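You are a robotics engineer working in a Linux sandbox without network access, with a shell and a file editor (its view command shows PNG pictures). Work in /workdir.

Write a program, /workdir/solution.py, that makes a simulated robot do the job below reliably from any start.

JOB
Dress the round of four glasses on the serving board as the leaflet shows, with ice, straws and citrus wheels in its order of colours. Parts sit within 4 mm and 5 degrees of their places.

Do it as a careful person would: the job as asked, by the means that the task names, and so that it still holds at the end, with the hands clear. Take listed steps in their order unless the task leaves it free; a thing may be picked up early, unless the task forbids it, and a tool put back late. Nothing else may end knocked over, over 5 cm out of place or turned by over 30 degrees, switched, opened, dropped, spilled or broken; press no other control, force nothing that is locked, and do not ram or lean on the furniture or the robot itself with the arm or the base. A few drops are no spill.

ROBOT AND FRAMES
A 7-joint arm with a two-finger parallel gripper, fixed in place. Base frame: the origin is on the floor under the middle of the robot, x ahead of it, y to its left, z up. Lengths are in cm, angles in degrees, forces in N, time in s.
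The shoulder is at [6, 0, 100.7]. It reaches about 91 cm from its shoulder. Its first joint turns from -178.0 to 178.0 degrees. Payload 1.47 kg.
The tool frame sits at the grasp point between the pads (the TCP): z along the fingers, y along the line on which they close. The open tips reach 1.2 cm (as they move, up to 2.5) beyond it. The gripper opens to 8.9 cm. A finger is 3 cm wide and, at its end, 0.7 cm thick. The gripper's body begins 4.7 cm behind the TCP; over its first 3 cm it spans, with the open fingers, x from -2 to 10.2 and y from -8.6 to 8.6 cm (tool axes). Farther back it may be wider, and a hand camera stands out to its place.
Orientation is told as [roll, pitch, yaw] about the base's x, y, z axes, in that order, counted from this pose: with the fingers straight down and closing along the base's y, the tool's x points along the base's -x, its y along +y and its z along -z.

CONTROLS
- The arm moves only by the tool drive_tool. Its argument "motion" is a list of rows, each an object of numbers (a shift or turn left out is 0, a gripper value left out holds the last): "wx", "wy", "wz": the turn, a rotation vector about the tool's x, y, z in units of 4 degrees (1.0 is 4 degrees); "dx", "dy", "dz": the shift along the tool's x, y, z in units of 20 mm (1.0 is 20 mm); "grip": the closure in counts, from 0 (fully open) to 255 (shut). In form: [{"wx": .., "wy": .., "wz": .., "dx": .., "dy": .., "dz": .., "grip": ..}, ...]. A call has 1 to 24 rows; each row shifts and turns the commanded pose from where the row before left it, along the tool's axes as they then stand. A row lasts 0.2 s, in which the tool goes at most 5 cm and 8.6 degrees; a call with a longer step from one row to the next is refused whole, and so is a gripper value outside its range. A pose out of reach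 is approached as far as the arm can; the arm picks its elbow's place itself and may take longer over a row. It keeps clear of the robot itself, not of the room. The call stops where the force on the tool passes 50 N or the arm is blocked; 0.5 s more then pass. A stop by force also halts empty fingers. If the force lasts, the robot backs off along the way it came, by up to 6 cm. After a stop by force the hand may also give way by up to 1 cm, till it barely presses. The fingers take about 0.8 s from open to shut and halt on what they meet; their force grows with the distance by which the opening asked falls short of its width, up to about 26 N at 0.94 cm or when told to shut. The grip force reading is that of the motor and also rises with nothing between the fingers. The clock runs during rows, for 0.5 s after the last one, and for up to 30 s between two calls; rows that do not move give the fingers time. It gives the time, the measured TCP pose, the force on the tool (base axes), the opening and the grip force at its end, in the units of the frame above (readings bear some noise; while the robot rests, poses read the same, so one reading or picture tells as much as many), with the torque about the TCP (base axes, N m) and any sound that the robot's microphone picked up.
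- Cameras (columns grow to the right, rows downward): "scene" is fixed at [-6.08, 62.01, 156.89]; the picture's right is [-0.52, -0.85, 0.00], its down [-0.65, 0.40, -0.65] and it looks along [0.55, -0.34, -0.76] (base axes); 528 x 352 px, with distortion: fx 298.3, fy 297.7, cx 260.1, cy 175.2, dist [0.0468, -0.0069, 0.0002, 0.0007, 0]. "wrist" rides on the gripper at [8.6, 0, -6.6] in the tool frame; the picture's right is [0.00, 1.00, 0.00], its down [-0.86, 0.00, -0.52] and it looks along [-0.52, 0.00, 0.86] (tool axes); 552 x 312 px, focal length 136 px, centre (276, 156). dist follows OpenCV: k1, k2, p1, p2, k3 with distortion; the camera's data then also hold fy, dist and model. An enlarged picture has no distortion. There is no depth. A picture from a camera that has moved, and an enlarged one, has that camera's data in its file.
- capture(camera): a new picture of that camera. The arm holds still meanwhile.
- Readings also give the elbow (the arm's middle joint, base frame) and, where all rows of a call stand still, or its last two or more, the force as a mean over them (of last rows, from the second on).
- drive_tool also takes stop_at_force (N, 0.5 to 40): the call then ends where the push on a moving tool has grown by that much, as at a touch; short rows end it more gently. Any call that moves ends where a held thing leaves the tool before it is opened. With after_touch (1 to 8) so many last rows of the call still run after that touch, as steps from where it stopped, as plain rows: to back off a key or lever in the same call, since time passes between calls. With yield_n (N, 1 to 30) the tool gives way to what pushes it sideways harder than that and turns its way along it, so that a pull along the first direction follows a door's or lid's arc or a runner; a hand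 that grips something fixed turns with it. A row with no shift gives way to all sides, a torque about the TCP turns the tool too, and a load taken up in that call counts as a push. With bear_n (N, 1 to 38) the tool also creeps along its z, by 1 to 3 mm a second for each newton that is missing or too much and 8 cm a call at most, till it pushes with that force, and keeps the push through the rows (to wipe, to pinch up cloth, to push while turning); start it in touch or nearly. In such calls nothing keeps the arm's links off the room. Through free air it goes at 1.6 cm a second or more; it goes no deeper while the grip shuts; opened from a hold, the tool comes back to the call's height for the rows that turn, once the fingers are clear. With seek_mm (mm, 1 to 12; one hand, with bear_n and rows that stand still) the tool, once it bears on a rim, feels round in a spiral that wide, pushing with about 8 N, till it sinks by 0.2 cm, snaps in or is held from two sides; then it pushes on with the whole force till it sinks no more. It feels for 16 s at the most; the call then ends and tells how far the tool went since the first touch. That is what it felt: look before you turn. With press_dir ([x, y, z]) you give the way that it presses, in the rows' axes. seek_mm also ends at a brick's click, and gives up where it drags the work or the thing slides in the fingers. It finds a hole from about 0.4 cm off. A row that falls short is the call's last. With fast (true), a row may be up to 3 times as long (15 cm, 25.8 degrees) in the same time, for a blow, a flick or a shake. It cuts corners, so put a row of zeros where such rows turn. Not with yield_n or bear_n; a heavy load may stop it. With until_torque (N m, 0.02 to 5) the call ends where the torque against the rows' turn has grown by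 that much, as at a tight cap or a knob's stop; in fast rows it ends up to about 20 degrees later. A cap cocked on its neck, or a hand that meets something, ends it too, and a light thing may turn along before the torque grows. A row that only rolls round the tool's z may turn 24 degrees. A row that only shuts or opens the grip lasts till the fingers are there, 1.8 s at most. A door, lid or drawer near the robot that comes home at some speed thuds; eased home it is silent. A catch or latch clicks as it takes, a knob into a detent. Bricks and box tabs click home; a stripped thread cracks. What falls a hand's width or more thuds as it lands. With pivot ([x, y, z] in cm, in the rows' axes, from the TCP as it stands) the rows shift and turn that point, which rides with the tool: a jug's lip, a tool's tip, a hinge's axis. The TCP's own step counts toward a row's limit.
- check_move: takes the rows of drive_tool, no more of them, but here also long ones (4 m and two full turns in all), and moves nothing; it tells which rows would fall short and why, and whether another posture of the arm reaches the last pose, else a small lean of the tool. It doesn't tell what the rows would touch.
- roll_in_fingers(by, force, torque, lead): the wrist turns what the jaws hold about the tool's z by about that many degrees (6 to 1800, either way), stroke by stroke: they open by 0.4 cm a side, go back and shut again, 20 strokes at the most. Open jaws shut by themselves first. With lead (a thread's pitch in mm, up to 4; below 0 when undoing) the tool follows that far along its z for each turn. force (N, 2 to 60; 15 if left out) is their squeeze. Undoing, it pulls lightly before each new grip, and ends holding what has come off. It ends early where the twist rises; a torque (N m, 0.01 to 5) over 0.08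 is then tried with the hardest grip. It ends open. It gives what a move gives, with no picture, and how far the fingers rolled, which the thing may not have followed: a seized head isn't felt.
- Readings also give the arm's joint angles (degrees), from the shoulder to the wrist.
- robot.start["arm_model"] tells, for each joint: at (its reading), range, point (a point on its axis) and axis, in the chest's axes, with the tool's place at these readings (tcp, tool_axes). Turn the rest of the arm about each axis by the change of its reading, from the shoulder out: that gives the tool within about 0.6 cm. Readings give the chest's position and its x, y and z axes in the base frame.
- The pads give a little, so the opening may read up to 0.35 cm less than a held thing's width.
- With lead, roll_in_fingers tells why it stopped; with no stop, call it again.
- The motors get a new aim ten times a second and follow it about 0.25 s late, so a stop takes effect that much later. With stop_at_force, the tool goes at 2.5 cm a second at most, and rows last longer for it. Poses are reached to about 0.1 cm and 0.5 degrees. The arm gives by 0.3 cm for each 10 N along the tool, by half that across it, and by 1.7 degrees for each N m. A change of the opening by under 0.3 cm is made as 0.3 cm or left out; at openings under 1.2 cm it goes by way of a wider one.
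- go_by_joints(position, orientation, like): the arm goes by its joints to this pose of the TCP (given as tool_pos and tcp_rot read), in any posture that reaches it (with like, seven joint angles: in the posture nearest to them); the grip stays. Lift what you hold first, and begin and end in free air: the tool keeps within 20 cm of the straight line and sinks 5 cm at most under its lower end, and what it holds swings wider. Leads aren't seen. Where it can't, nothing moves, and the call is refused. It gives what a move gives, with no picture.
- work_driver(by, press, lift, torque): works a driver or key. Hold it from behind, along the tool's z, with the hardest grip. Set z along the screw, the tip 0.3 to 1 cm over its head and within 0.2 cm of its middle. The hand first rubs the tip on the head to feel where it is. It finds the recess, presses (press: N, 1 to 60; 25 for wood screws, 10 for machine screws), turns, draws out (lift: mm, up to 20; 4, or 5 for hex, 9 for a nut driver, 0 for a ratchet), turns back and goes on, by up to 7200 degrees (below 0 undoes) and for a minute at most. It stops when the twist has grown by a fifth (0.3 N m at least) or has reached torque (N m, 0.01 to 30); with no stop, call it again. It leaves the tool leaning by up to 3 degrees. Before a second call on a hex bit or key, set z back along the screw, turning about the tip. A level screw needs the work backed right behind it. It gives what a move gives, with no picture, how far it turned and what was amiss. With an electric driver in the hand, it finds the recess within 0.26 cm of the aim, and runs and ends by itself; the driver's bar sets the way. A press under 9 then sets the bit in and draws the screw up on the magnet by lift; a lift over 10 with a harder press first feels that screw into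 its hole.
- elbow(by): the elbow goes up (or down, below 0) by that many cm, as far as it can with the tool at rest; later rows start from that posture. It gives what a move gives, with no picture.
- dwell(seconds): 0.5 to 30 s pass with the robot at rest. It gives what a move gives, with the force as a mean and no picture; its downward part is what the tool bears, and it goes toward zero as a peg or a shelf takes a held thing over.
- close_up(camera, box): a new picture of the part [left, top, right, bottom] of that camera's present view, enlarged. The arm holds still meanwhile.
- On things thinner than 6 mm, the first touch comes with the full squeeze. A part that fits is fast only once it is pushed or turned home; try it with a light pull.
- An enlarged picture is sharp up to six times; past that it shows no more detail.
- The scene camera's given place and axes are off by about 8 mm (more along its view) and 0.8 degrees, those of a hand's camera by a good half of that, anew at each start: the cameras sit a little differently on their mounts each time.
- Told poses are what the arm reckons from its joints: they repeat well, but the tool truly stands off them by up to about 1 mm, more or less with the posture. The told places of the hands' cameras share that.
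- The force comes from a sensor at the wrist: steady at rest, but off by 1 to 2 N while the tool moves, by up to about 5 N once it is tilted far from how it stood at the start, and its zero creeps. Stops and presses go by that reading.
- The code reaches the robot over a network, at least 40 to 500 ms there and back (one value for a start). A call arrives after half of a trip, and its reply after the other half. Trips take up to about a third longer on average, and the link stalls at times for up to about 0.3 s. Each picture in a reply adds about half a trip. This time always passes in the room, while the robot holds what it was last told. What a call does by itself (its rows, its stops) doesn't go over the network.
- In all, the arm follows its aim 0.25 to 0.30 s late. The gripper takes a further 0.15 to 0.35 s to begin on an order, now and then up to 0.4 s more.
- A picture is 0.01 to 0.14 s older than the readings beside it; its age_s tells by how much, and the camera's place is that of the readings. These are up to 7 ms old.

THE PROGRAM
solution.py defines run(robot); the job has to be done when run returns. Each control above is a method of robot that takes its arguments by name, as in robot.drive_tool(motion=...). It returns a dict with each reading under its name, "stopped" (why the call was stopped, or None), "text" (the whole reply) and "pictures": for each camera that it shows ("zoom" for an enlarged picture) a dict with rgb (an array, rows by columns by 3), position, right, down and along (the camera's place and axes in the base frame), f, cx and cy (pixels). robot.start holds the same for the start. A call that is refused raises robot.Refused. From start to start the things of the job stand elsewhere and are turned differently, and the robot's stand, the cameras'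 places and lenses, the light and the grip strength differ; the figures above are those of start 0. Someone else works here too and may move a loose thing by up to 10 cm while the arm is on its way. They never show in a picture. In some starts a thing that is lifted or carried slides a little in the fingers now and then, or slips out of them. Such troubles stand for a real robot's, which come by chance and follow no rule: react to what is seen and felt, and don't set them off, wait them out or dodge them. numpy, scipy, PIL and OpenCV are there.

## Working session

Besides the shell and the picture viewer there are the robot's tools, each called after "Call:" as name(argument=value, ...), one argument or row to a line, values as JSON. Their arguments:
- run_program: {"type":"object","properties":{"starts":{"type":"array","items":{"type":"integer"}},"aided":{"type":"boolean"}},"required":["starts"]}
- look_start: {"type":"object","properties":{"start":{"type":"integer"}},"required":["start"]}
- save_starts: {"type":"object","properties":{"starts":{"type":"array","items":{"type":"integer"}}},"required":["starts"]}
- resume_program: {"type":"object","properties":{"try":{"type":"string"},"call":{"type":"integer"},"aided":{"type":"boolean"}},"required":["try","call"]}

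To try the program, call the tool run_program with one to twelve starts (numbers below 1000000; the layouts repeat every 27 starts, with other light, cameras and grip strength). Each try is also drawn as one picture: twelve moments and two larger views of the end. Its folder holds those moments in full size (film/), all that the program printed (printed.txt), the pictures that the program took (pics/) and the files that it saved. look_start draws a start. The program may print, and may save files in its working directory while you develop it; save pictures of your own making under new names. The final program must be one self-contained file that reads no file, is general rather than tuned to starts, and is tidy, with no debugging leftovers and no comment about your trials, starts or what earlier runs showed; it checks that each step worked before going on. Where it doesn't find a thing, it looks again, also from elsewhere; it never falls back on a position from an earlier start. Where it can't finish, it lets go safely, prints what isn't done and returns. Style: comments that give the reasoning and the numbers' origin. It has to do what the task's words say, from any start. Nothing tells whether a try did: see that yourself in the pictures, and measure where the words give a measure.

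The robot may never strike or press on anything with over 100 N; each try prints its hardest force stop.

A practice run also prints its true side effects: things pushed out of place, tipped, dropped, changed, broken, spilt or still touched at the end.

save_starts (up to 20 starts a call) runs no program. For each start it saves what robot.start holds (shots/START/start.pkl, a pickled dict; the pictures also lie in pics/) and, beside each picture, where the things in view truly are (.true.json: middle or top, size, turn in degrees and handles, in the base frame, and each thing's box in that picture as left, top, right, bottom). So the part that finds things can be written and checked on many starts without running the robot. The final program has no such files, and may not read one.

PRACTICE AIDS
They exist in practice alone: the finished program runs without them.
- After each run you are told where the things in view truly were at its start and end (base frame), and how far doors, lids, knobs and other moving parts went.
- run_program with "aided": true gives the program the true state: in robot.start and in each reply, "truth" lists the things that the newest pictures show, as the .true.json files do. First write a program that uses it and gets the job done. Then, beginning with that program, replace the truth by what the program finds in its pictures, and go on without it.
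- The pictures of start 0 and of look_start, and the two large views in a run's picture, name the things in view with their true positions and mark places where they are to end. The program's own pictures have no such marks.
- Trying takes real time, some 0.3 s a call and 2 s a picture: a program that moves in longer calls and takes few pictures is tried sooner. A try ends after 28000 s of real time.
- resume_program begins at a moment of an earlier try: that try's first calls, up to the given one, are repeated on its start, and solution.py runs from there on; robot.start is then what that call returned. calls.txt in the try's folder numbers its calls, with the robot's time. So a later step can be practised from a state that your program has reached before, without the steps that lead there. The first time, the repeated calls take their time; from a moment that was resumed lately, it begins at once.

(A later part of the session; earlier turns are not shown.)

```bash
cd /workdir && cat src/f_room.py src/g_arm.py
```

```text
# ---------------------------------------------------------------------------------------------
# What stands on the table, and the room that the hand needs
# ---------------------------------------------------------------------------------------------
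class Thing:
    """A thing on the table.

    `score` tells how well it was seen; `served` marks one that has been put in its place on the board.
    """

    # Middle and half sizes in the thing's own frame.  The leaflet's prop is counted in with it.
    BODIES = {
        "glass": (-UP * GLASS_H / 2, [GLASS_R, GLASS_R, GLASS_H / 2]),
        "ice": (-UP * ICE_H / 2, [ICE_W / 2, ICE_W / 2, ICE_H / 2]),
        "straw": (-UP * STRAW_H / 2, [STRAW_R, STRAW_R, STRAW_H / 2]),
        "wheel": (0 * UP, [WHEEL_R, WHEEL_T / 2, WHEEL_R]),
        "board": (-UP * BOARD[2] / 2, BOARD / 2),
        "leaflet": ([0, LEAFLET[1] / 2, -4], [LEAFLET[0] / 2, LEAFLET[1] / 2, 4]),
        "bump": (0 * UP, [0.5, 0.5, 0.5]),
    }

    def __init__(self, kind, pose, colour=None, score=1.0):
        self.kind, self.pose, self.colour, self.score = kind, pose, colour, score
        self.centre, self.half = (np.array(v, float) for v in self.BODIES[kind])
        self.served = False

    def __str__(self):
        return f"{self.colour} {self.kind}" if self.colour else self.kind

    @property
    def middle(self):
        return self.pose(self.centre)

    @property
    def lying(self):
        return abs(self.pose.axis[2]) < 0.7

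    def distance(self, points):
        """Distance of points from the thing's surface, negative inside.  A glass is hollow."""
        x, y, z = np.moveaxis(np.abs((points - self.middle) @ self.pose.R), -1, 0)
        if self.kind == "glass":
            gaps = [np.abs(np.hypot(x, y) - RIM_R) - (GLASS_R - RIM_R), z - self.half[2]]
        elif self.kind == "straw":
            gaps = [np.hypot(x, y) - STRAW_R, z - self.half[2]]
        elif self.kind == "wheel":
            gaps = [np.hypot(x, z) - WHEEL_R, y - self.half[1]]
        else:
            gaps = [x - self.half[0], y - self.half[1], z - self.half[2]]
        return np.linalg.norm(np.maximum(gaps, 0), axis=0) + np.minimum(np.max(gaps, 0), 0)

    def balls(self):
        """Balls (x, y, z, radius) in its own frame that enclose it as it is carried, and may slide."""
        radius = self.half[0] * (1.5 if self.kind == "ice" else 1.1)
        reach, slide = self.half[2] - radius, GRIPS[self.kind].depth
        return np.array([[*(self.centre + UP * t), radius]
                         for t in np.linspace(-reach - slide, reach, int(reach + slide) + 1)])


def fingertip(width):
    """How far the fingers reach beyond the TCP: 1.2 cm when open, 2.5 cm when shut."""
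    return 1.2 + 1.3 * max(0.0, 1 - (width / OPEN) ** 2) ** 0.8


def finger_balls(width, side):
    """Balls (x, y, z, radius) in the tool's frame that fill one finger: pad, bar and links."""
    y, tip = width / 2, fingertip(width)
    balls = [(x, y + 0.35, tip - back, 0.35) for x in (-1.15, -0.4, 0.4, 1.15) for back in (0.35, 1.1, 1.9)]
    balls += [(x, y + 0.65, tip - back, 0.65) for x in (-0.5, 0.5) for back in (1.5, 2.7, 3.9)]
    balls += [(0, y + 1.5, tip - 4.9, 1.1), (0, y + 3.1, tip - 6.3, 1.15)]
    return np.array(balls) * [1, side, 1, 1]


def finger_mask(view, tool, width):
    """The part of a wrist picture that the fingers cover."""
    mask = np.zeros(view.rgb.shape[:2], np.float32)
    for side in -1, 1:
        balls = finger_balls(width, side)
        corners = np.array(list(itertools.product((-1, 1), repeat=3)))
        hull = balls[:, None, :3] + corners * (balls[:, None, 3:] + [0.25, 0.02, 0.1])
        pixels = view.project(tool(hull.reshape(-1, 3))).clip(-3000, 3000)
        cv2.fillConvexPoly(mask, cv2.convexHull(np.int32(pixels)), 1.0)
    return mask


# The rest of the hand, as measured in pictures of it: body, wrist, plug box, camera and bracket.
BODY_BALLS = np.array([(0, y, -6.8, 2.1) for y in (-2.6, 0, 2.6)] + [(0, 0, -10, 3.6)]
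                      + [(0, 0, z, 4.3) for z in (-14, -18, -22, -26)]
                      + [(-4.4, 0, z, 2.3) for z in (-9.6, -11)]
                      + [(8.6, 0, -6.8, 2.1), (6.2, 0, -9, 1.8), (4, 0, -11, 1.8)])


class Room:
    """The table's height and all things that have been found on it."""

    def __init__(self):
        self.table = TABLE_GUESS
        self.things = []
        # The hand travels over anything that it may not know of: the leaflet, until that is found.
        self.headroom = 28.0

    def add(self, kind, pose, colour=None):
        self.things.append(Thing(kind, pose, colour))
        return self.things[-1]

    def loose(self, kind, colour=None):
        return [thing for thing in self.things
                if (thing.kind, thing.colour, thing.served) == (kind, colour, False)]

    def gap(self, centres, radii, without=()):
        """For each set of balls, its least distance from any thing."""
        gaps = np.full(centres.shape[:-1], 99.0)
        for thing in self.things:
            if thing not in without:
                gaps = np.minimum(gaps, thing.distance(centres))
        return (gaps - radii).min(-1)


# ---------------------------------------------------------------------------------------------
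# The arm
# ---------------------------------------------------------------------------------------------
UPPER_ARM, FOREARM = 29.8, 35.1     # shoulder to elbow to wrist, from the arm's model
UPPER_ARM_KINK, FOREARM_KINK = 10.15, 12.75     # between these lines and the links' roll axes
WRIST_OFFSET, HAND_LENGTH = 7.6, 24.7
DOWNWARD = np.diag([-1.0, 1.0, -1.0])       # the tool's axes at roll = pitch = yaw = 0
PICTURE = np.array([552, 312])
TOUCHED = "as much as was asked"    # how a stop at a touch is told
FINGERS_ROW = 182                   # the open fingers show below this row of the wrist picture


# strain: how awkward a posture is, with 1 for about the arm's limit
Posture = namedtuple("Posture", "strain angles wrist elbow")


class Refusal(Trouble):
    """The robot has refused a call, and nothing has moved."""


class Slipped(Trouble):
    """The held part has left the fingers."""


def tool_axes(side, lean):
    """Fingers down, the camera towards the bearing `side`; then the fingers lean out that way."""
    return turn(UP * side) @ turn([0, -lean, 0]) @ np.diag([1.0, -1.0, -1.0])


def between(a, b, step, turning):
    """Poses on the straight way from a to b, `step` cm and `turning` degrees apart at the most."""
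    way, twist = b.p - a.p, turn_of(a.R.T @ b.R)
    count = int(max(np.linalg.norm(way) / step, np.linalg.norm(twist) / turning)) + 1
    return [Pose(a.p + t * way, a.R @ turn(t * twist)) for t in np.arange(1, count + 1) / count]


def stacked(poses):
    return np.array([pose.p for pose in poses]), np.array([pose.R for pose in poses])


def dot(a, b):
    return (a * b).sum(-1, keepdims=True)


def corner_angle(a, b, opposite):
    """A triangle's angle between the sides a and b, in radians."""
    return np.arccos(np.clip((a ** 2 + b ** 2 - opposite ** 2) / (2 * a * b), -1, 1))


def over(value, easy, limit):
    """0 up to the easy value, 1 at the limit."""
    return np.maximum((value - easy) / (limit - easy), 0) ** 2


class Arm:
    """Moves the hand through the room, and takes pictures with it."""

    def __init__(self, robot, room):
        self.robot, self.room = robot, room
        start = robot.start
        self.shoulder = np.add(start["chest position"], start["arm_model"]["point"][1])
        self.note(start)
        self.modelled = self.pose.shifted(-np.array(start["chest position"]))
        whole = View(start["pictures"]["wrist"])
        self.lens, self.focal = self.pose.inverse() @ whole.told, whole.f
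        self.mount = np.zeros(6)        # the camera's error, once calibrated
        self.reach = UPPER_ARM + FOREARM    # of the wrist; less is assumed after falling short
        self.attempt = 0                # each further attempt at a step looks from other places
        self.held, self.grasp = None, None      # the part in the fingers; its pose in the tool's frame

    def note(self, reply):
        axes = Rotation.from_euler("xyz", reply["tcp_rot"], degrees=True).as_matrix()
        self.pose = Pose(reply["tool_pos"], axes @ DOWNWARD)
        self.width, self.squeeze = reply["grip_width"], reply["grasp_force"]
        self.force, self.torque = np.array(reply["contact_force"]), np.array(reply["ft_torque"])
        self.angles = np.array(reply["joint angles"])

    def call(self, control, **arguments):
        """Use one of the robot's controls, and keep up with its readings."""
        try:
            reply = getattr(self.robot, control)(**arguments)
        except self.robot.Refused as refusal:
            raise Refusal(f"{control} was refused: {refusal}") from None
        if "tool_pos" in reply:
            self.note(reply)
        stopped = reply.get("stopped") or ""
        if self.held and ("left the tool" in stopped or self.width < 0.2):
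            raise Slipped(f"the {self.held} slipped out of the fingers")
        if stopped and TOUCHED not in stopped:
            raise Trouble(f"the arm was stopped: {stopped}")
        return reply

    def outward(self, point):
        return float(bearing(point - self.shoulder))

    # ----- judging poses -----
    def posture(self, poses):
        """The plain posture for each pose: the elbow upright over the line from shoulder to wrist."""
        p, R = stacked(poses)
        z = R[:, :, 2]
        flange = p - HAND_LENGTH * z - self.shoulder
        forearm = unit(flange * [1, 1, 0])
        # The wrist sits beside the tool's axis, on the forearm's side; a few rounds settle where.
        for _ in range(12):
            offset = unit(forearm - dot(forearm, z) * z)
            wrist = flange - WRIST_OFFSET * offset
            out, span = unit(wrist * [1, 1, 0]), np.linalg.norm(wrist, axis=1, keepdims=True)
            rise = np.arcsin(wrist[:, 2:] / span)
            at_wrist = corner_angle(span, FOREARM, UPPER_ARM)
            dip = rise - at_wrist - np.radians(FOREARM_KINK)
            forearm = unit(forearm + 2 * (np.cos(dip) * out + np.sin(dip) * UP))
        elbow = wrist - FOREARM * (np.cos(rise - at_wrist) * out + np.sin(rise - at_wrist) * UP)
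        side, hinge = np.cross(UP, out), np.cross(forearm, z)
        angles = np.degrees(np.hstack([
            np.arctan2(out[:, 1:2], out[:, :1]),
            np.arctan2(dot(elbow, out), elbow[:, 2:]) - np.radians(UPPER_ARM_KINK),
            0 * span,
            np.pi - corner_angle(UPPER_ARM, FOREARM, span) + np.radians(UPPER_ARM_KINK + FOREARM_KINK),
            np.arctan2(dot(np.cross(side, hinge), forearm), dot(side, hinge)),
            np.arccos(np.clip(dot(forearm, z), -1, 1)),
            np.arctan2(dot(np.cross(offset, R[:, :, 0]), z), dot(offset, R[:, :, 0]))]))
        roll, bend, twist = np.abs(angles[:, 4:5]), angles[:, 5:6], np.abs(angles[:, 6:])
        # Limits: the arm stretched or folded, the wrist straight or wound up, the elbow at the mast.
        # A straight wrist does little harm while the hand stays in the arm's plane.
        short = self.reach - span
        strain = (over(-short, -5.9, -1.4) + over(-short, -1.2, -0.6) + over(-span, -34, -25)
                  + over(-bend, -35, -18) * np.interp(roll, [15, 45], [0.4, 1]) + over(bend, 135, 160)
                  + over(roll, 55, 90) + over(twist, 125, 165)
                  + over(-dot(wrist, out), -20, -12) + over(-dot(elbow, out), 12, 22))
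        return Posture(strain[:, 0], angles, wrist + self.shoulder, elbow + self.shoulder)

    def tool_at(self, angles):
        """The tool's pose at these joint angles."""
        model, pose = self.robot.start["arm_model"], Pose(self.robot.start["chest position"])
        for point, axis, change in zip(model["point"], model["axis"], angles - model["at"]):
            axes = turn(np.multiply(axis, change))
            pose = pose @ Pose(point - axes @ point, axes)
        return pose @ self.modelled

    def judge(self, poses, width, without=(), margin=1.5, headroom=None, laden=False):
        """A cost for each pose, from posture and nearness to things; up to about 1 it will do."""
        strain, _, wrist, elbow = self.posture(poses)
        balls = [BODY_BALLS, finger_balls(width, -1), finger_balls(width, 1)]
        if laden and self.held:
            part = self.held.balls()
            balls.append(np.c_[self.grasp(part[:, :3]), part[:, 3]])
        balls = np.vstack(balls)
        p, R = stacked(poses)
        forearm = wrist[:, None] + np.linspace(0, 0.6, 4)[:, None] * (elbow - wrist)[:, None]
        centres = np.hstack([forearm, p[:, None] + balls[:, :3] @ R.transpose(0, 2, 1)])
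        radii = np.r_[[6.0] * 4, balls[:, 3]]
        heights = centres[..., 2] - radii - self.room.table
        cost = strain + over(-self.room.gap(centres, radii, without), -margin, -0.2)
        # Low things (tray, tins, the garnish stand) aren't mapped, so only fingers come near the table.
        cost += over(-heights[:, :4 + len(BODY_BALLS)].min(1), -6, -2.5)
        if headroom:
            cost += over(-heights.min(1), -headroom - 0.5, -headroom)
        return cost

    # ----- moving -----
    def rows(self, poses):
        """Rows that lead from the present pose through the given ones."""
        rows = []
        for here, there in zip([self.pose] + poses, poses):
            step = here.inverse() @ there
            values = np.r_[step.p / 2, turn_of(step.R) / 4]
            rows.append(dict(zip(("dx", "dy", "dz", "wx", "wy", "wz"), map(float, values))))
        return rows

    def drive(self, poses, touch=None):
        """Go through the poses.  With `touch` (N), stop at a touch, and tell whether there was one."""
        options = {"stop_at_force": touch} if touch else {}
        for first in range(0, len(poses), 24):
            if self.call("drive_tool", motion=self.rows(poses[first:first + 24]), **options)["stopped"]:
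                return True
        return False

    def slide(self, goal, touch=None, step=3.0, turning=6.0):
        """Go straight to the goal, in rows of `step` cm and `turning` degrees at the most."""
        touched = self.drive(between(self.pose, goal, step, turning), touch)
        if not touched and not self.is_at(goal):
            self.reach = max(self.reach - 0.3, UPPER_ARM + FOREARM - 1.5)
            raise Trouble("the arm fell short of its goal")
        return touched

    def is_at(self, goal):
        return (np.linalg.norm(goal.p - self.pose.p) < 0.6
                and np.linalg.norm(turn_of(self.pose.R.T @ goal.R)) < 2.5)

    def twist(self, pose):
        """By how much the camera's side of the hand is turned away from outwards."""
        return wrap(bearing((swing(pose.axis, -UP) @ pose.R)[:, 0]) - self.outward(pose.p))

    def corner(self, pose, height):
        """The pose raised to that height, and drawn in or out if the arm doesn't reach it there."""
        if height <= pose.p[2]:
            return pose
        pulls = np.array([0, -3, 3, -6, 6, -10, 10, -15, -20])
        options = [pose.lifted_to(height).shifted(pull * heading(self.outward(pose.p))) for pull in pulls]
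        return options[np.argmin(np.maximum(self.posture(options).strain, 0.4) + 0.02 * np.abs(pulls))]

    def route(self, goal):
        """The best way to the goal: straight up, across by the joints, and straight down."""
        ends = max(self.judge([self.pose, goal], self.width, margin=2.5, laden=True).max(), 0.3)
        headroom = self.room.headroom if apart(self.pose.p, goal.p) > 5 else None
        routes = []
        for rise in np.arange(0, 44, 2.0):
            height = min(self.pose.p[2], goal.p[2]) + rise
            first, last = self.corner(self.pose, height), self.corner(goal, height)
            now, begin, end = self.posture([self.pose, first, last]).angles
            begin = self.angles + wrap(begin - now)
            count = int(np.abs(end - begin).max() / 4) + 2
            across = [self.tool_at(angles) for angles in np.linspace(begin, end, count)] + [last]
            upright_legs = between(self.pose, first, 2.0, 6.0) + between(last, goal, 2.0, 6.0)
            worst = max(self.judge(across, self.width, margin=2.5, headroom=headroom, laden=True).max(),
                        self.judge(upright_legs, self.width, margin=2.5, laden=True).max())
            routes.append((max(worst, ends) + 0.01 * rise, first, across, end))
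            if worst <= ends:
                break
        cost, first, across, angles = min(routes, key=lambda entry: entry[0])
        if cost > ends + 2:
            raise Trouble("there is no clear way for the hand")
        return first, across, angles

    def travel(self, goal):
        """Go to a pose in free air.

        The way across goes by the joints, since long rows would let the elbow drift far sideways.
        """
        first, across, angles = self.route(goal)
        if first is not self.pose:
            self.slide(first, step=4.0)
        last = across[-1]
        orientation = Rotation.from_matrix(last.R @ DOWNWARD).as_euler("xyz", degrees=True)
        try:
            self.call("go_by_joints", position=last.p.tolist(), orientation=orientation.tolist(),
                      like=angles.tolist())
        except Refusal:
            for pose in across:
                self.slide(pose, step=4.0)
        if np.linalg.norm(goal.p - self.pose.p) > 0.2:
            self.slide(goal, step=4.0)

    def grip(self, width):
        counts = int(np.clip(round(255 * (1 - width / OPEN)), 0, 255))
        self.call("drive_tool", motion=[{"grip": counts}])

    # ----- looking -----
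    def aim(self, tools, point, radius):
        """Where a ball shows in the whole wrist picture from these poses, and its radius in pixels."""
        p, R = stacked(tools)
        local = self.lens.inverse()(np.einsum("ni,nij->nj", point - p, R))
        depth = np.maximum(local[:, 2], 1.0)
        return local[:, :2] / depth[:, None] * self.focal + PICTURE / 2, radius * self.focal / depth

    def picture(self, points, radius):
        """An enlarged picture, from where the hand is, that shows balls round the points."""
        aims = [self.aim([self.pose], point, radius) for point in np.atleast_2d(points)]
        low = np.min([pixel[0] - size for pixel, size in aims], 0)
        high = np.max([pixel[0] + size for pixel, size in aims], 0)
        # The box keeps the picture's shape (23 by 13), and enlarges it six times at the most.
        centre = (low + high) / 2
        box = np.array([23, 13]) * int(np.clip(np.ceil(((high - low) / [23, 13]).max()), 4, 24))
        corner = np.clip(np.round(centre - box / 2), 0, PICTURE - box).astype(int)
        reply = self.call("close_up", camera="wrist", box=[int(v) for v in (*corner, *(corner + box))])
        view = View(reply["pictures"]["zoom"], self.mount)
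        view.fingers = finger_mask(view, self.pose, self.width)
        return view

    def look(self, point, radius, camera, facing=None):
        """Picture the ball round the point with the camera as near to that place as the arm allows."""
        out = self.outward(camera)
        facing = self.outward(point) if facing is None else facing
        axes = [(0.3 * (twist / 45) ** 2, tool_axes(facing + twist, lean))
                for twist in (0, -20, 20, -45, 45, -70, 70) for lean in range(-15, 70, 8)]
        places = [(abs(pull) / 12 + rise / 12, camera + pull * heading(out) + rise * UP)
                  for pull in (0, -3, -6, -10, -15, -20, -26, 4, 8, 13, 19) for rise in (0, 3, 7, 12)]
        costs, tools = zip(*[(a + b, Pose(place - R @ self.lens.p, R)) for a, R in axes for b, place in places])
        pixel, size = self.aim(tools, point, radius)
        # The ball is to show near the picture's middle, above the fingers.
        cut = np.maximum(pixel[:, 1] + size - FINGERS_ROW, 0) + np.maximum(size - pixel[:, 1], 0)
        costs = (np.array(costs) + 2 * self.posture(tools).strain + (cut / 15) ** 2
                 + (((pixel - [276, 130]) / [300, 150]) ** 2).sum(1))
        best = np.argsort(costs)[:300]
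        judged = self.judge([tools[i] for i in best], self.width, margin=3.0,
                            headroom=self.room.headroom, laden=True)
        self.travel(tools[best[np.argmin(costs[best] + 2 * judged)]])
        return self.picture(point, radius)

    def look_twice(self, point, radius, height, aside, back=0.0):
        """Two pictures from left and right, which tell how far away a thing is."""
        out = self.outward(point) + 40 * np.sin(2.4 * self.attempt)
        cameras = [at_height(point + side * aside * heading(out + 90) - back * heading(out), height)
                   for side in (-1, 1)]
        cameras.sort(key=lambda camera: apart(camera, self.pose.p))
        return [self.look(point, radius, camera) for camera in cameras]
```

```bash
cd /workdir && cat src/c_glass.py src/d_ice.py src/e_garnish.py
```

```text
# ---------------------------------------------------------------------------------------------
# Glasses: a pose is that of the rim's middle, with z along the glass
# ---------------------------------------------------------------------------------------------
def shifted(image, offset):
    """The image as seen from `offset` cells (x, y) farther on."""
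    matrix = np.float32([[1, 0, -offset[0]], [0, 1, -offset[1]]])
    return cv2.warpAffine(image, matrix, image.shape[::-1], borderMode=cv2.BORDER_REPLICATE)


def spot_glasses(views, area, table):
    """Scores and rough poses of glasses.  A rim is a thin ring, bright in the blue channel."""
    cell = 0.2
    grid = area.grid(cell, table + GLASS_H + MAT / 2)
    total, count = np.zeros((2,) + grid.shape[:2], np.float32)
    for view in views:
        uv = view.project(grid)
        blue, seen = sample(view.map("blue"), uv), view.inside(uv).astype(np.float32)
        rings, shares = np.zeros((2,) + blue.shape, np.float32)
        for out in heading(np.arange(0, 180, 15.0))[:, :2]:
            line = blue - np.maximum(shifted(blue, 2 * out), shifted(blue, -2 * out))
            line = np.tanh(np.maximum(line, 0) / 0.06) * seen
            # A cell of slack either way allows for a glass that leans or stands on the mat.
            line = np.max([line, 0.8 * shifted(line, out), 0.8 * shifted(line, -out)], 0)
            for side in (-1, 1):
                rings += shifted(line, side * out * RIM_R / cell) / 24
                shares += shifted(seen, side * out * RIM_R / cell) / 24
        # Clutter raises the score all round; a true ring makes a narrow peak.
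        rings = cv2.dilate(rings - cv2.blur(rings, (11, 11)), np.ones((5, 5)))
        total += rings
        count += shares
    score = cv2.GaussianBlur(total / (np.maximum(count, 1) + 0.5), (0, 0), 1.5)
    return [(value, upright(grid[row, col])) for row, col, value in peaks(score, 8, 5 / cell)]


def fit_glass(views, pose, spread, reach):
    """Fit the rim's circle.  `spread` has three shifts and two turns, along the pose's axes."""
    points, outs = circle(RIM_R, 60)

    def outline(x, view):
        placed = pose.nudged(np.r_[x, 0])
        out = outs @ placed.R.T
        return across(view, placed(points), np.cross(placed.axis, out), out) + (True,)

    def width(view):
        return 0.19 * view.pixels_per_cm(pose.p)

    def bright_line(view, uv):
        return ridge(sample(view.map("blue"), uv), width(view))

    def grey_line(view, uv):
        # Once found, the rim is told by its own grey, for against the leaflet it is the darker.
        grey = np.median(sample(view.colours, view.project(pose(points))), 0)
        return band(-0.3 * np.tanh(unlike(sample(view.colours, uv), grey) / 0.15), width(view))

    for respond, reaches in (bright_line, narrowing(reach, 4)), (grey_line, (4, 2, 2)):
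        x, support = fit_outline(views, outline, spread, reaches, respond, 0.04, slack(views))
        pose = pose.nudged(np.r_[x, 0])
    return pose, support


def spot_held_glass(view, pose):
    """Pose and support of a glass between the pads, which may have slid down and a little aside."""
    lines = cv2.morphologyEx(view.map("blue"), cv2.MORPH_TOPHAT, np.ones((15, 15)))
    x, z = np.meshgrid(np.arange(-2, 2.01, 0.1), np.arange(0.5, -GRIPS["glass"].depth - 0.5, -0.1))
    middles = pose(np.stack([x, 0 * x, z], -1))
    pixels = [view.project(middles + point) for point in circle(RIM_R, 40)[0] @ pose.R.T]
    score = sum(np.tanh(sample(lines, uv) / 0.1) * view.inside(uv) for uv in pixels)
    guesses = [pose] + [Pose(middles[row, col], pose.R) for row, col, _ in peaks(score, 3, 4)]
    return best_fit(fit_glass([view], guess, [0.5, 0.2, 0.5, 0.3, 5], 16) for guess in guesses)


# ---------------------------------------------------------------------------------------------
# Ice blocks: a pose is that of the middle of an end face, with z along the block and out of it
# ---------------------------------------------------------------------------------------------
def block_edges(step):
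    """Points on the block's 12 edges, with the normals of the two faces that meet there."""
    half = np.array([ICE_W, ICE_W, ICE_H]) / 2
    points, first, second = [], [], []
    for a, b, c in (0, 1, 2), (0, 2, 1), (1, 2, 0):
        for sign_a, sign_b in itertools.product((-1, 1), repeat=2):
            # The corners are rounded, so the points keep 4 mm from them.
            for t in np.linspace(-1, 1, int(2 * half[c] / step) + 1) * (half[c] - 0.4):
                one, two = np.eye(3)[a] * sign_a, np.eye(3)[b] * sign_b
                points.append((one + two) * (half - ICE_ROUNDING) + np.eye(3)[c] * t - UP * half)
                first.append(one)
                second.append(two)
    return np.array(points), np.array(first), np.array(second)


def block_outline(view, edges, pose, whole):
    """Pixels and normals of the edge points, and which lie on the silhouette or the upper face."""
    points, first, second = pose(edges[0]), edges[1] @ pose.R.T, edges[2] @ pose.R.T
    sight = unit(view.camera.p - points)
    tangent = np.cross(first, second)
    out = unit(np.cross(tangent, sight))
    if whole:
        use = (sight * first).sum(1) * (sight * second).sum(1) < 0
        outward = first + second
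    else:
        use = np.maximum(first[:, 2], second[:, 2]) > 0.75
        outward = np.where(first[:, 2:] > second[:, 2:], second, first)
    out *= np.sign((out * outward).sum(1, keepdims=True))
    # The brightness falls off 0.4 mm inside the true edge, where the rounding turns away.
    return across(view, points + (ICE_ROUNDING - 0.04) * out, tangent, out) + (use,)


def resting_block(middle, yaw, lying):
    """The pose of a block that stands or lies with its middle at this point."""
    axes = turn(UP * yaw) @ turn([0, 90 * lying, 0])
    return Pose(middle + axes[:, 2] * ICE_H / 2, axes)


def spot_ice(views, area, table):
    """Scores and poses of blocks, best first.  Against wood and mat, ice is bright and bluish."""
    cell, found = 0.25, []
    for lying in False, True:
        height, length = (ICE_W, ICE_H) if lying else (ICE_H, ICE_W)
        grid = area.grid(cell, table + MAT / 3 + height)
        points, outs = rectangle(length, ICE_W, cell, 0.3)
        score, yaws = match_outline(edge_field(views, grid, "icy"), cell, points, -outs,
                                    np.arange(0, 180 if lying else 90, 7.5))
        for row, col, value in peaks(score, 10, 3 / cell):
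            middle = grid[row, col] - UP * height / 2
            seeing = showing(views, middle)
            if value < 0.15 or not seeing:
                continue
            yaw = area.frame.yaw + yaws[row, col]
            spread = [0.2, 1, 1, 15, 0.1, 0.1] if lying else [1, 1, 0.2, 0.1, 0.1, 15]
            pose, support = verify_ice(seeing, resting_block(middle, yaw, lying), spread, 4)
            found.append((overall(support), pose))
    return found


def verify_ice(views, pose, spread, reach):
    """Fit the upper face of a block on the table.  The support also counts the rest of its looks."""
    pose, face = fit_ice(views, pose, spread, reach)
    whole = fit_ice(views, pose, [0.05] * 6, 2, whole=True)[1]
    # The steel rack has a like outline; but across it the brightness varies by 0.35, on ice by 0.1.
    upward = np.round(pose.R[2])
    inner = np.array(list(itertools.product(np.linspace(-0.7, 0.7, 7), repeat=3)))
    points = pose(((1 - np.abs(upward)) * inner + upward - UP) * [ICE_W, ICE_W, ICE_H] / 2)
    uneven = [np.ptp(np.percentile(sample(view.map("icy"), view.project(points)), [10, 90]))
              for view in views]
    return pose, (face + whole) / 2 * np.interp(uneven, [0.2, 0.35], [1.0, 0.6])


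def spot_ice_in(views, top):
    """Pose and support of a block in a glass; `top` is where the middle of its upper face belongs."""
    cell = 0.08
    area = around(top, 3.2)
    grid = area.grid(cell, top[2])
    points, outs = rectangle(ICE_W - 0.1, ICE_W - 0.1, cell, 0.3)
    score, yaws = match_outline(edge_field(views, grid, "icy"), cell, points, -outs, np.arange(0, 90, 5.0))
    # The glass's wall keeps the block's middle within 8 mm of its own.
    score[np.linalg.norm(grid - top, axis=-1) > 1.0] = -1
    return best_fit(fit_ice(views, upright(grid[row, col], yaws[row, col]), [0.2, 0.2, 0.1, 0.1, 0.1, 8], 4)
                    for row, col, _ in peaks(score, 3, 0.3 / cell))


def fit_ice(views, pose, spread, reach, whole=False):
    """Fit the block's upper face, or its whole silhouette.  `spread` has three shifts and three turns.

    It turns about its middle, or, if the silhouette is fitted, about the end that the fingers hold.
    """
    edges = block_edges(0.35)
    end = Pose(UP * (0.5 if whole else ICE_H / 2))
    middle = pose @ end.inverse()

    def outline(x, view):
        return block_outline(view, edges, middle.nudged(x) @ end, whole)

    def respond(view, uv):
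        return -slope(sample(view.map("icy"), uv))

    x, support = fit_outline(views, outline, spread, narrowing(reach, 2), respond, 0.025, slack(views))
    return middle.nudged(x) @ end, support


# ---------------------------------------------------------------------------------------------
# Straws (pose: the upper end, z along the straw) and wheels (pose: the middle, y along the axle)
# ---------------------------------------------------------------------------------------------
def tint(colours, colour):
    """How strongly logarithmic colours show this hue; the wood scores about 0.35 as orange."""
    cos, sin, _ = heading(HUES[colour])
    red, yellow = colours[..., 0] - colours[..., 1], colours[..., 1] - colours[..., 2]
    along, aside = cos * red + sin * yellow, np.abs(cos * yellow - sin * red)
    shade = np.maximum(along - 2 * np.maximum(aside - 0.15 * along, 0), 0)
    if cos > 0:
        # Shaded wood has the warm hues too, but its red stays under about 100 of 255.
        shade *= np.clip((colours[..., 0] - 4.7) / 0.4, 0, 1)
    return shade.astype(np.float32)


def tinted_edge(colour):
    """Response to an edge that has this hue on its inner side, and no more of it outside."""
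    def respond(view, uv):
        shade = blur_along(tint(sample(view.colours, uv), colour), 1.0)
        inner, outer = np.roll(shade, 4, 1), np.roll(shade, -4, 1)
        fitting = np.clip(inner / 0.3, 0, 1) * np.clip((inner - outer + 0.1) / 0.25, 0, 1)
        # The step is taken from plain values, as logarithms would draw it to its darker side.
        step = np.linalg.norm([slope(plane) for plane in cv2.split(sample(view.rgb, uv))], axis=0)
        return fitting * step / 250
    return respond


def cylinder_outline(view, end, axis, radius, length, along):
    """Silhouette of a cylinder that runs from `end` against `axis`.

    Returns the points' pixels and normals, and a mask.  The two sides are sampled at the distances
    `along` from the end; the points of both end circles follow.
    """
    sight = view.camera.p - end
    level = sight - (sight @ axis) * axis
    toward, sine = unit(level), min(radius / max(np.linalg.norm(level), 1e-6), 1.0)
    aside = np.cross(axis, toward)
    grazing = [sine * toward + k * np.sqrt(1 - sine ** 2) * aside for k in (-1, 1)]
    points = [end - along[:, None] * axis + radius * out for out in grazing]
    outs = [np.tile(out, (len(along), 1)) for out in grazing]
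    tangents = [np.tile(axis, (2 * len(along), 1))]
    use = [np.full(2 * len(along), sine < 0.5)]
    ring = circle(1.0, 16 if radius < 1 else 48)[0] @ [toward, aside, axis]
    for middle, face in (end, axis), (end - length * axis, -axis):
        rim = middle + radius * ring
        face_seen = (view.camera.p - middle) @ face > 0
        use.append((ring @ toward > sine) != face_seen)
        points.append(rim)
        outs.append(ring + face)
        tangents.append(np.cross(axis, ring))
    uv, normal = across(view, np.vstack(points), np.vstack(tangents), np.vstack(outs))
    return uv, normal, np.concatenate(use), np.vstack(points)


def spot_tinted(views, area, colour, heights, blur):
    """The likeliest places of a part of this hue that shows at all these heights."""
    cell, total, count = 0.25, 0, 0
    for view in views:
        tints = {name: tint(view.colours, name) for name in HUES}
        # The table fills much of any picture, so what is no stronger than that isn't a part.
        shade = tints[colour] - np.percentile(tints[colour], 75) - 0.08
        shade = np.clip(shade / 0.25, 0, 1) * (tints[colour] >= np.max(list(tints.values()), 0))
        for z in heights:
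            grid = area.grid(cell, z)
            uv = view.project(grid)
            seen = view.inside(uv) & view.clear(uv)
            total, count = total + seen * sample(shade.astype(np.float32), uv), count + seen
    score = (total / (count + 0.5 * len(heights))).astype(np.float32)
    score = cv2.GaussianBlur(score, (0, 0), blur / cell) - cv2.GaussianBlur(score, (0, 0), 2 / cell)
    return [grid[row, col] for row, col, value in peaks(score, 4, 2.5 / cell) if value > 0.03]


def spot_straw(views, area, colour, top):
    """Score and pose of a straw that stands with its end at the height `top`."""
    found = [(0.0, None)]
    for place in spot_tinted(views, area, colour, top - np.linspace(1, 11, 6), 0.25):
        pose = upright(at_height(place, top))
        seeing = showing(views, pose.p - 6 * UP)
        if seeing:
            pose, support = fit_straw(seeing, pose, colour, [1, 1, 0.3, 2, 2], 5)
            found.append((overall(support), pose))
    return max(found, key=lambda entry: entry[0])


def fit_straw(views, pose, colour, spread, reach, shown=(0.0, 11.0)):
    """Fit the stretch `shown` of a straw, counted from its upper end; `spread` as for a glass."""
    along = np.linspace(shown[0] + 0.3, shown[1] - 0.3, 20)
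    ends = np.r_[np.ones(40, bool), np.full(16, shown[0] == 0), np.full(16, shown[1] == STRAW_H)]

    def outline(x, view):
        placed = pose.nudged(np.r_[x, 0])
        uv, normal, use, _ = cylinder_outline(view, placed.p, placed.axis, STRAW_R, STRAW_H, along)
        return uv, normal, use & ends

    x, support = fit_outline(views, outline, spread, narrowing(reach, 2), tinted_edge(colour), 0.04,
                             slack(views))
    return pose.nudged(np.r_[x, 0]), support


def straw_end(view, pose):
    """By how much a held straw's upper end seems lower than in this pose, and its far edge there.

    That end is in deep shade between the pads, but keeps its strong colour.
    """
    aside = unit(np.cross(pose.p - view.camera.p, pose.axis))
    slides, offsets = np.arange(-1.5, GRIPS["straw"].depth, 0.05), np.linspace(-0.2, 0.2, 9)
    edges = pose.p + STRAW_R * np.cross(pose.axis, aside) - slides[:, None] * pose.axis
    colours = sample(view.colours, view.project(edges[:, None] + offsets[:, None] * aside))
    # The straws have a chroma of 0.8 or more in the shade; the wood has up to 0.5.
    first = np.argmax(cv2.blur(np.linalg.norm(np.diff(colours), axis=-1).max(1), (1, 5)) > 0.6)
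    first = first or np.argmin(np.abs(slides))
    return slides[first], edges[first]


def spot_held_straw(view, pose, colour, gauged):
    """Pose and support of a straw between the pads.

    In one picture, a straw that has slid down looks like one that sits nearer the pads' front.
    Only when its height has been `gauged` by touch does the upper end tell where across the pads it is.
    """
    slide, edge = straw_end(view, pose)
    sight = unit(edge - view.camera.p) @ pose.R
    if gauged and sight[2] < -0.5:
        top = pose([slide * sight[0] / sight[2], 0, 0])
        pose = Pose(top, swing(pose.axis, top - pose([0, 0, -STRAW_H])) @ pose.R)
    elif not gauged and slide > 0.6:
        pose = pose.shifted(-pose.axis * slide)
    return fit_straw([view], pose, colour, [0.02, 0.05, 0.01, 1, 3], 30, (3.0, STRAW_H))


def fit_wheel(views, pose, colour, spread, reach):
    """Fit a wheel's upper part, clear of its slit.  `spread`: three shifts, lean and yaw."""
    def moved(x):
        return pose.nudged(np.r_[x[:4], 0, x[4]])

    def outline(x, view):
        placed = moved(x)
        axle = placed.R[:, 1]
        uv, normal, use, points = cylinder_outline(
            view, placed.p + axle * WHEEL_T / 2, axle, WHEEL_R, WHEEL_T, np.linspace(0.2, 0.5, 4))
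        return uv, normal, use & ((points - placed.p) @ placed.axis > -1.2)

    x, support = fit_outline(views, outline, spread, narrowing(reach, 2), tinted_edge(colour), 0.04,
                             slack(views))
    return moved(x), support


def spot_wheel(views, area, colour, z):
    """Score and pose of a wheel that hangs with its middle at the height z."""
    found = [(0.0, None)]
    for place in spot_tinted(views, area, colour, z + np.array([0.5, 1.3, 2.1]), 0.8):
        seeing = showing(views, place)
        for yaw in np.arange(0, 180, 30.0) if seeing else ():
            pose = upright(at_height(place, z), yaw)
            pose, support = fit_wheel(seeing, pose, colour, [1, 1, 0.1, 1, 20], 6)
            found.append((overall(support), pose))
    return max(found, key=lambda entry: entry[0])
```

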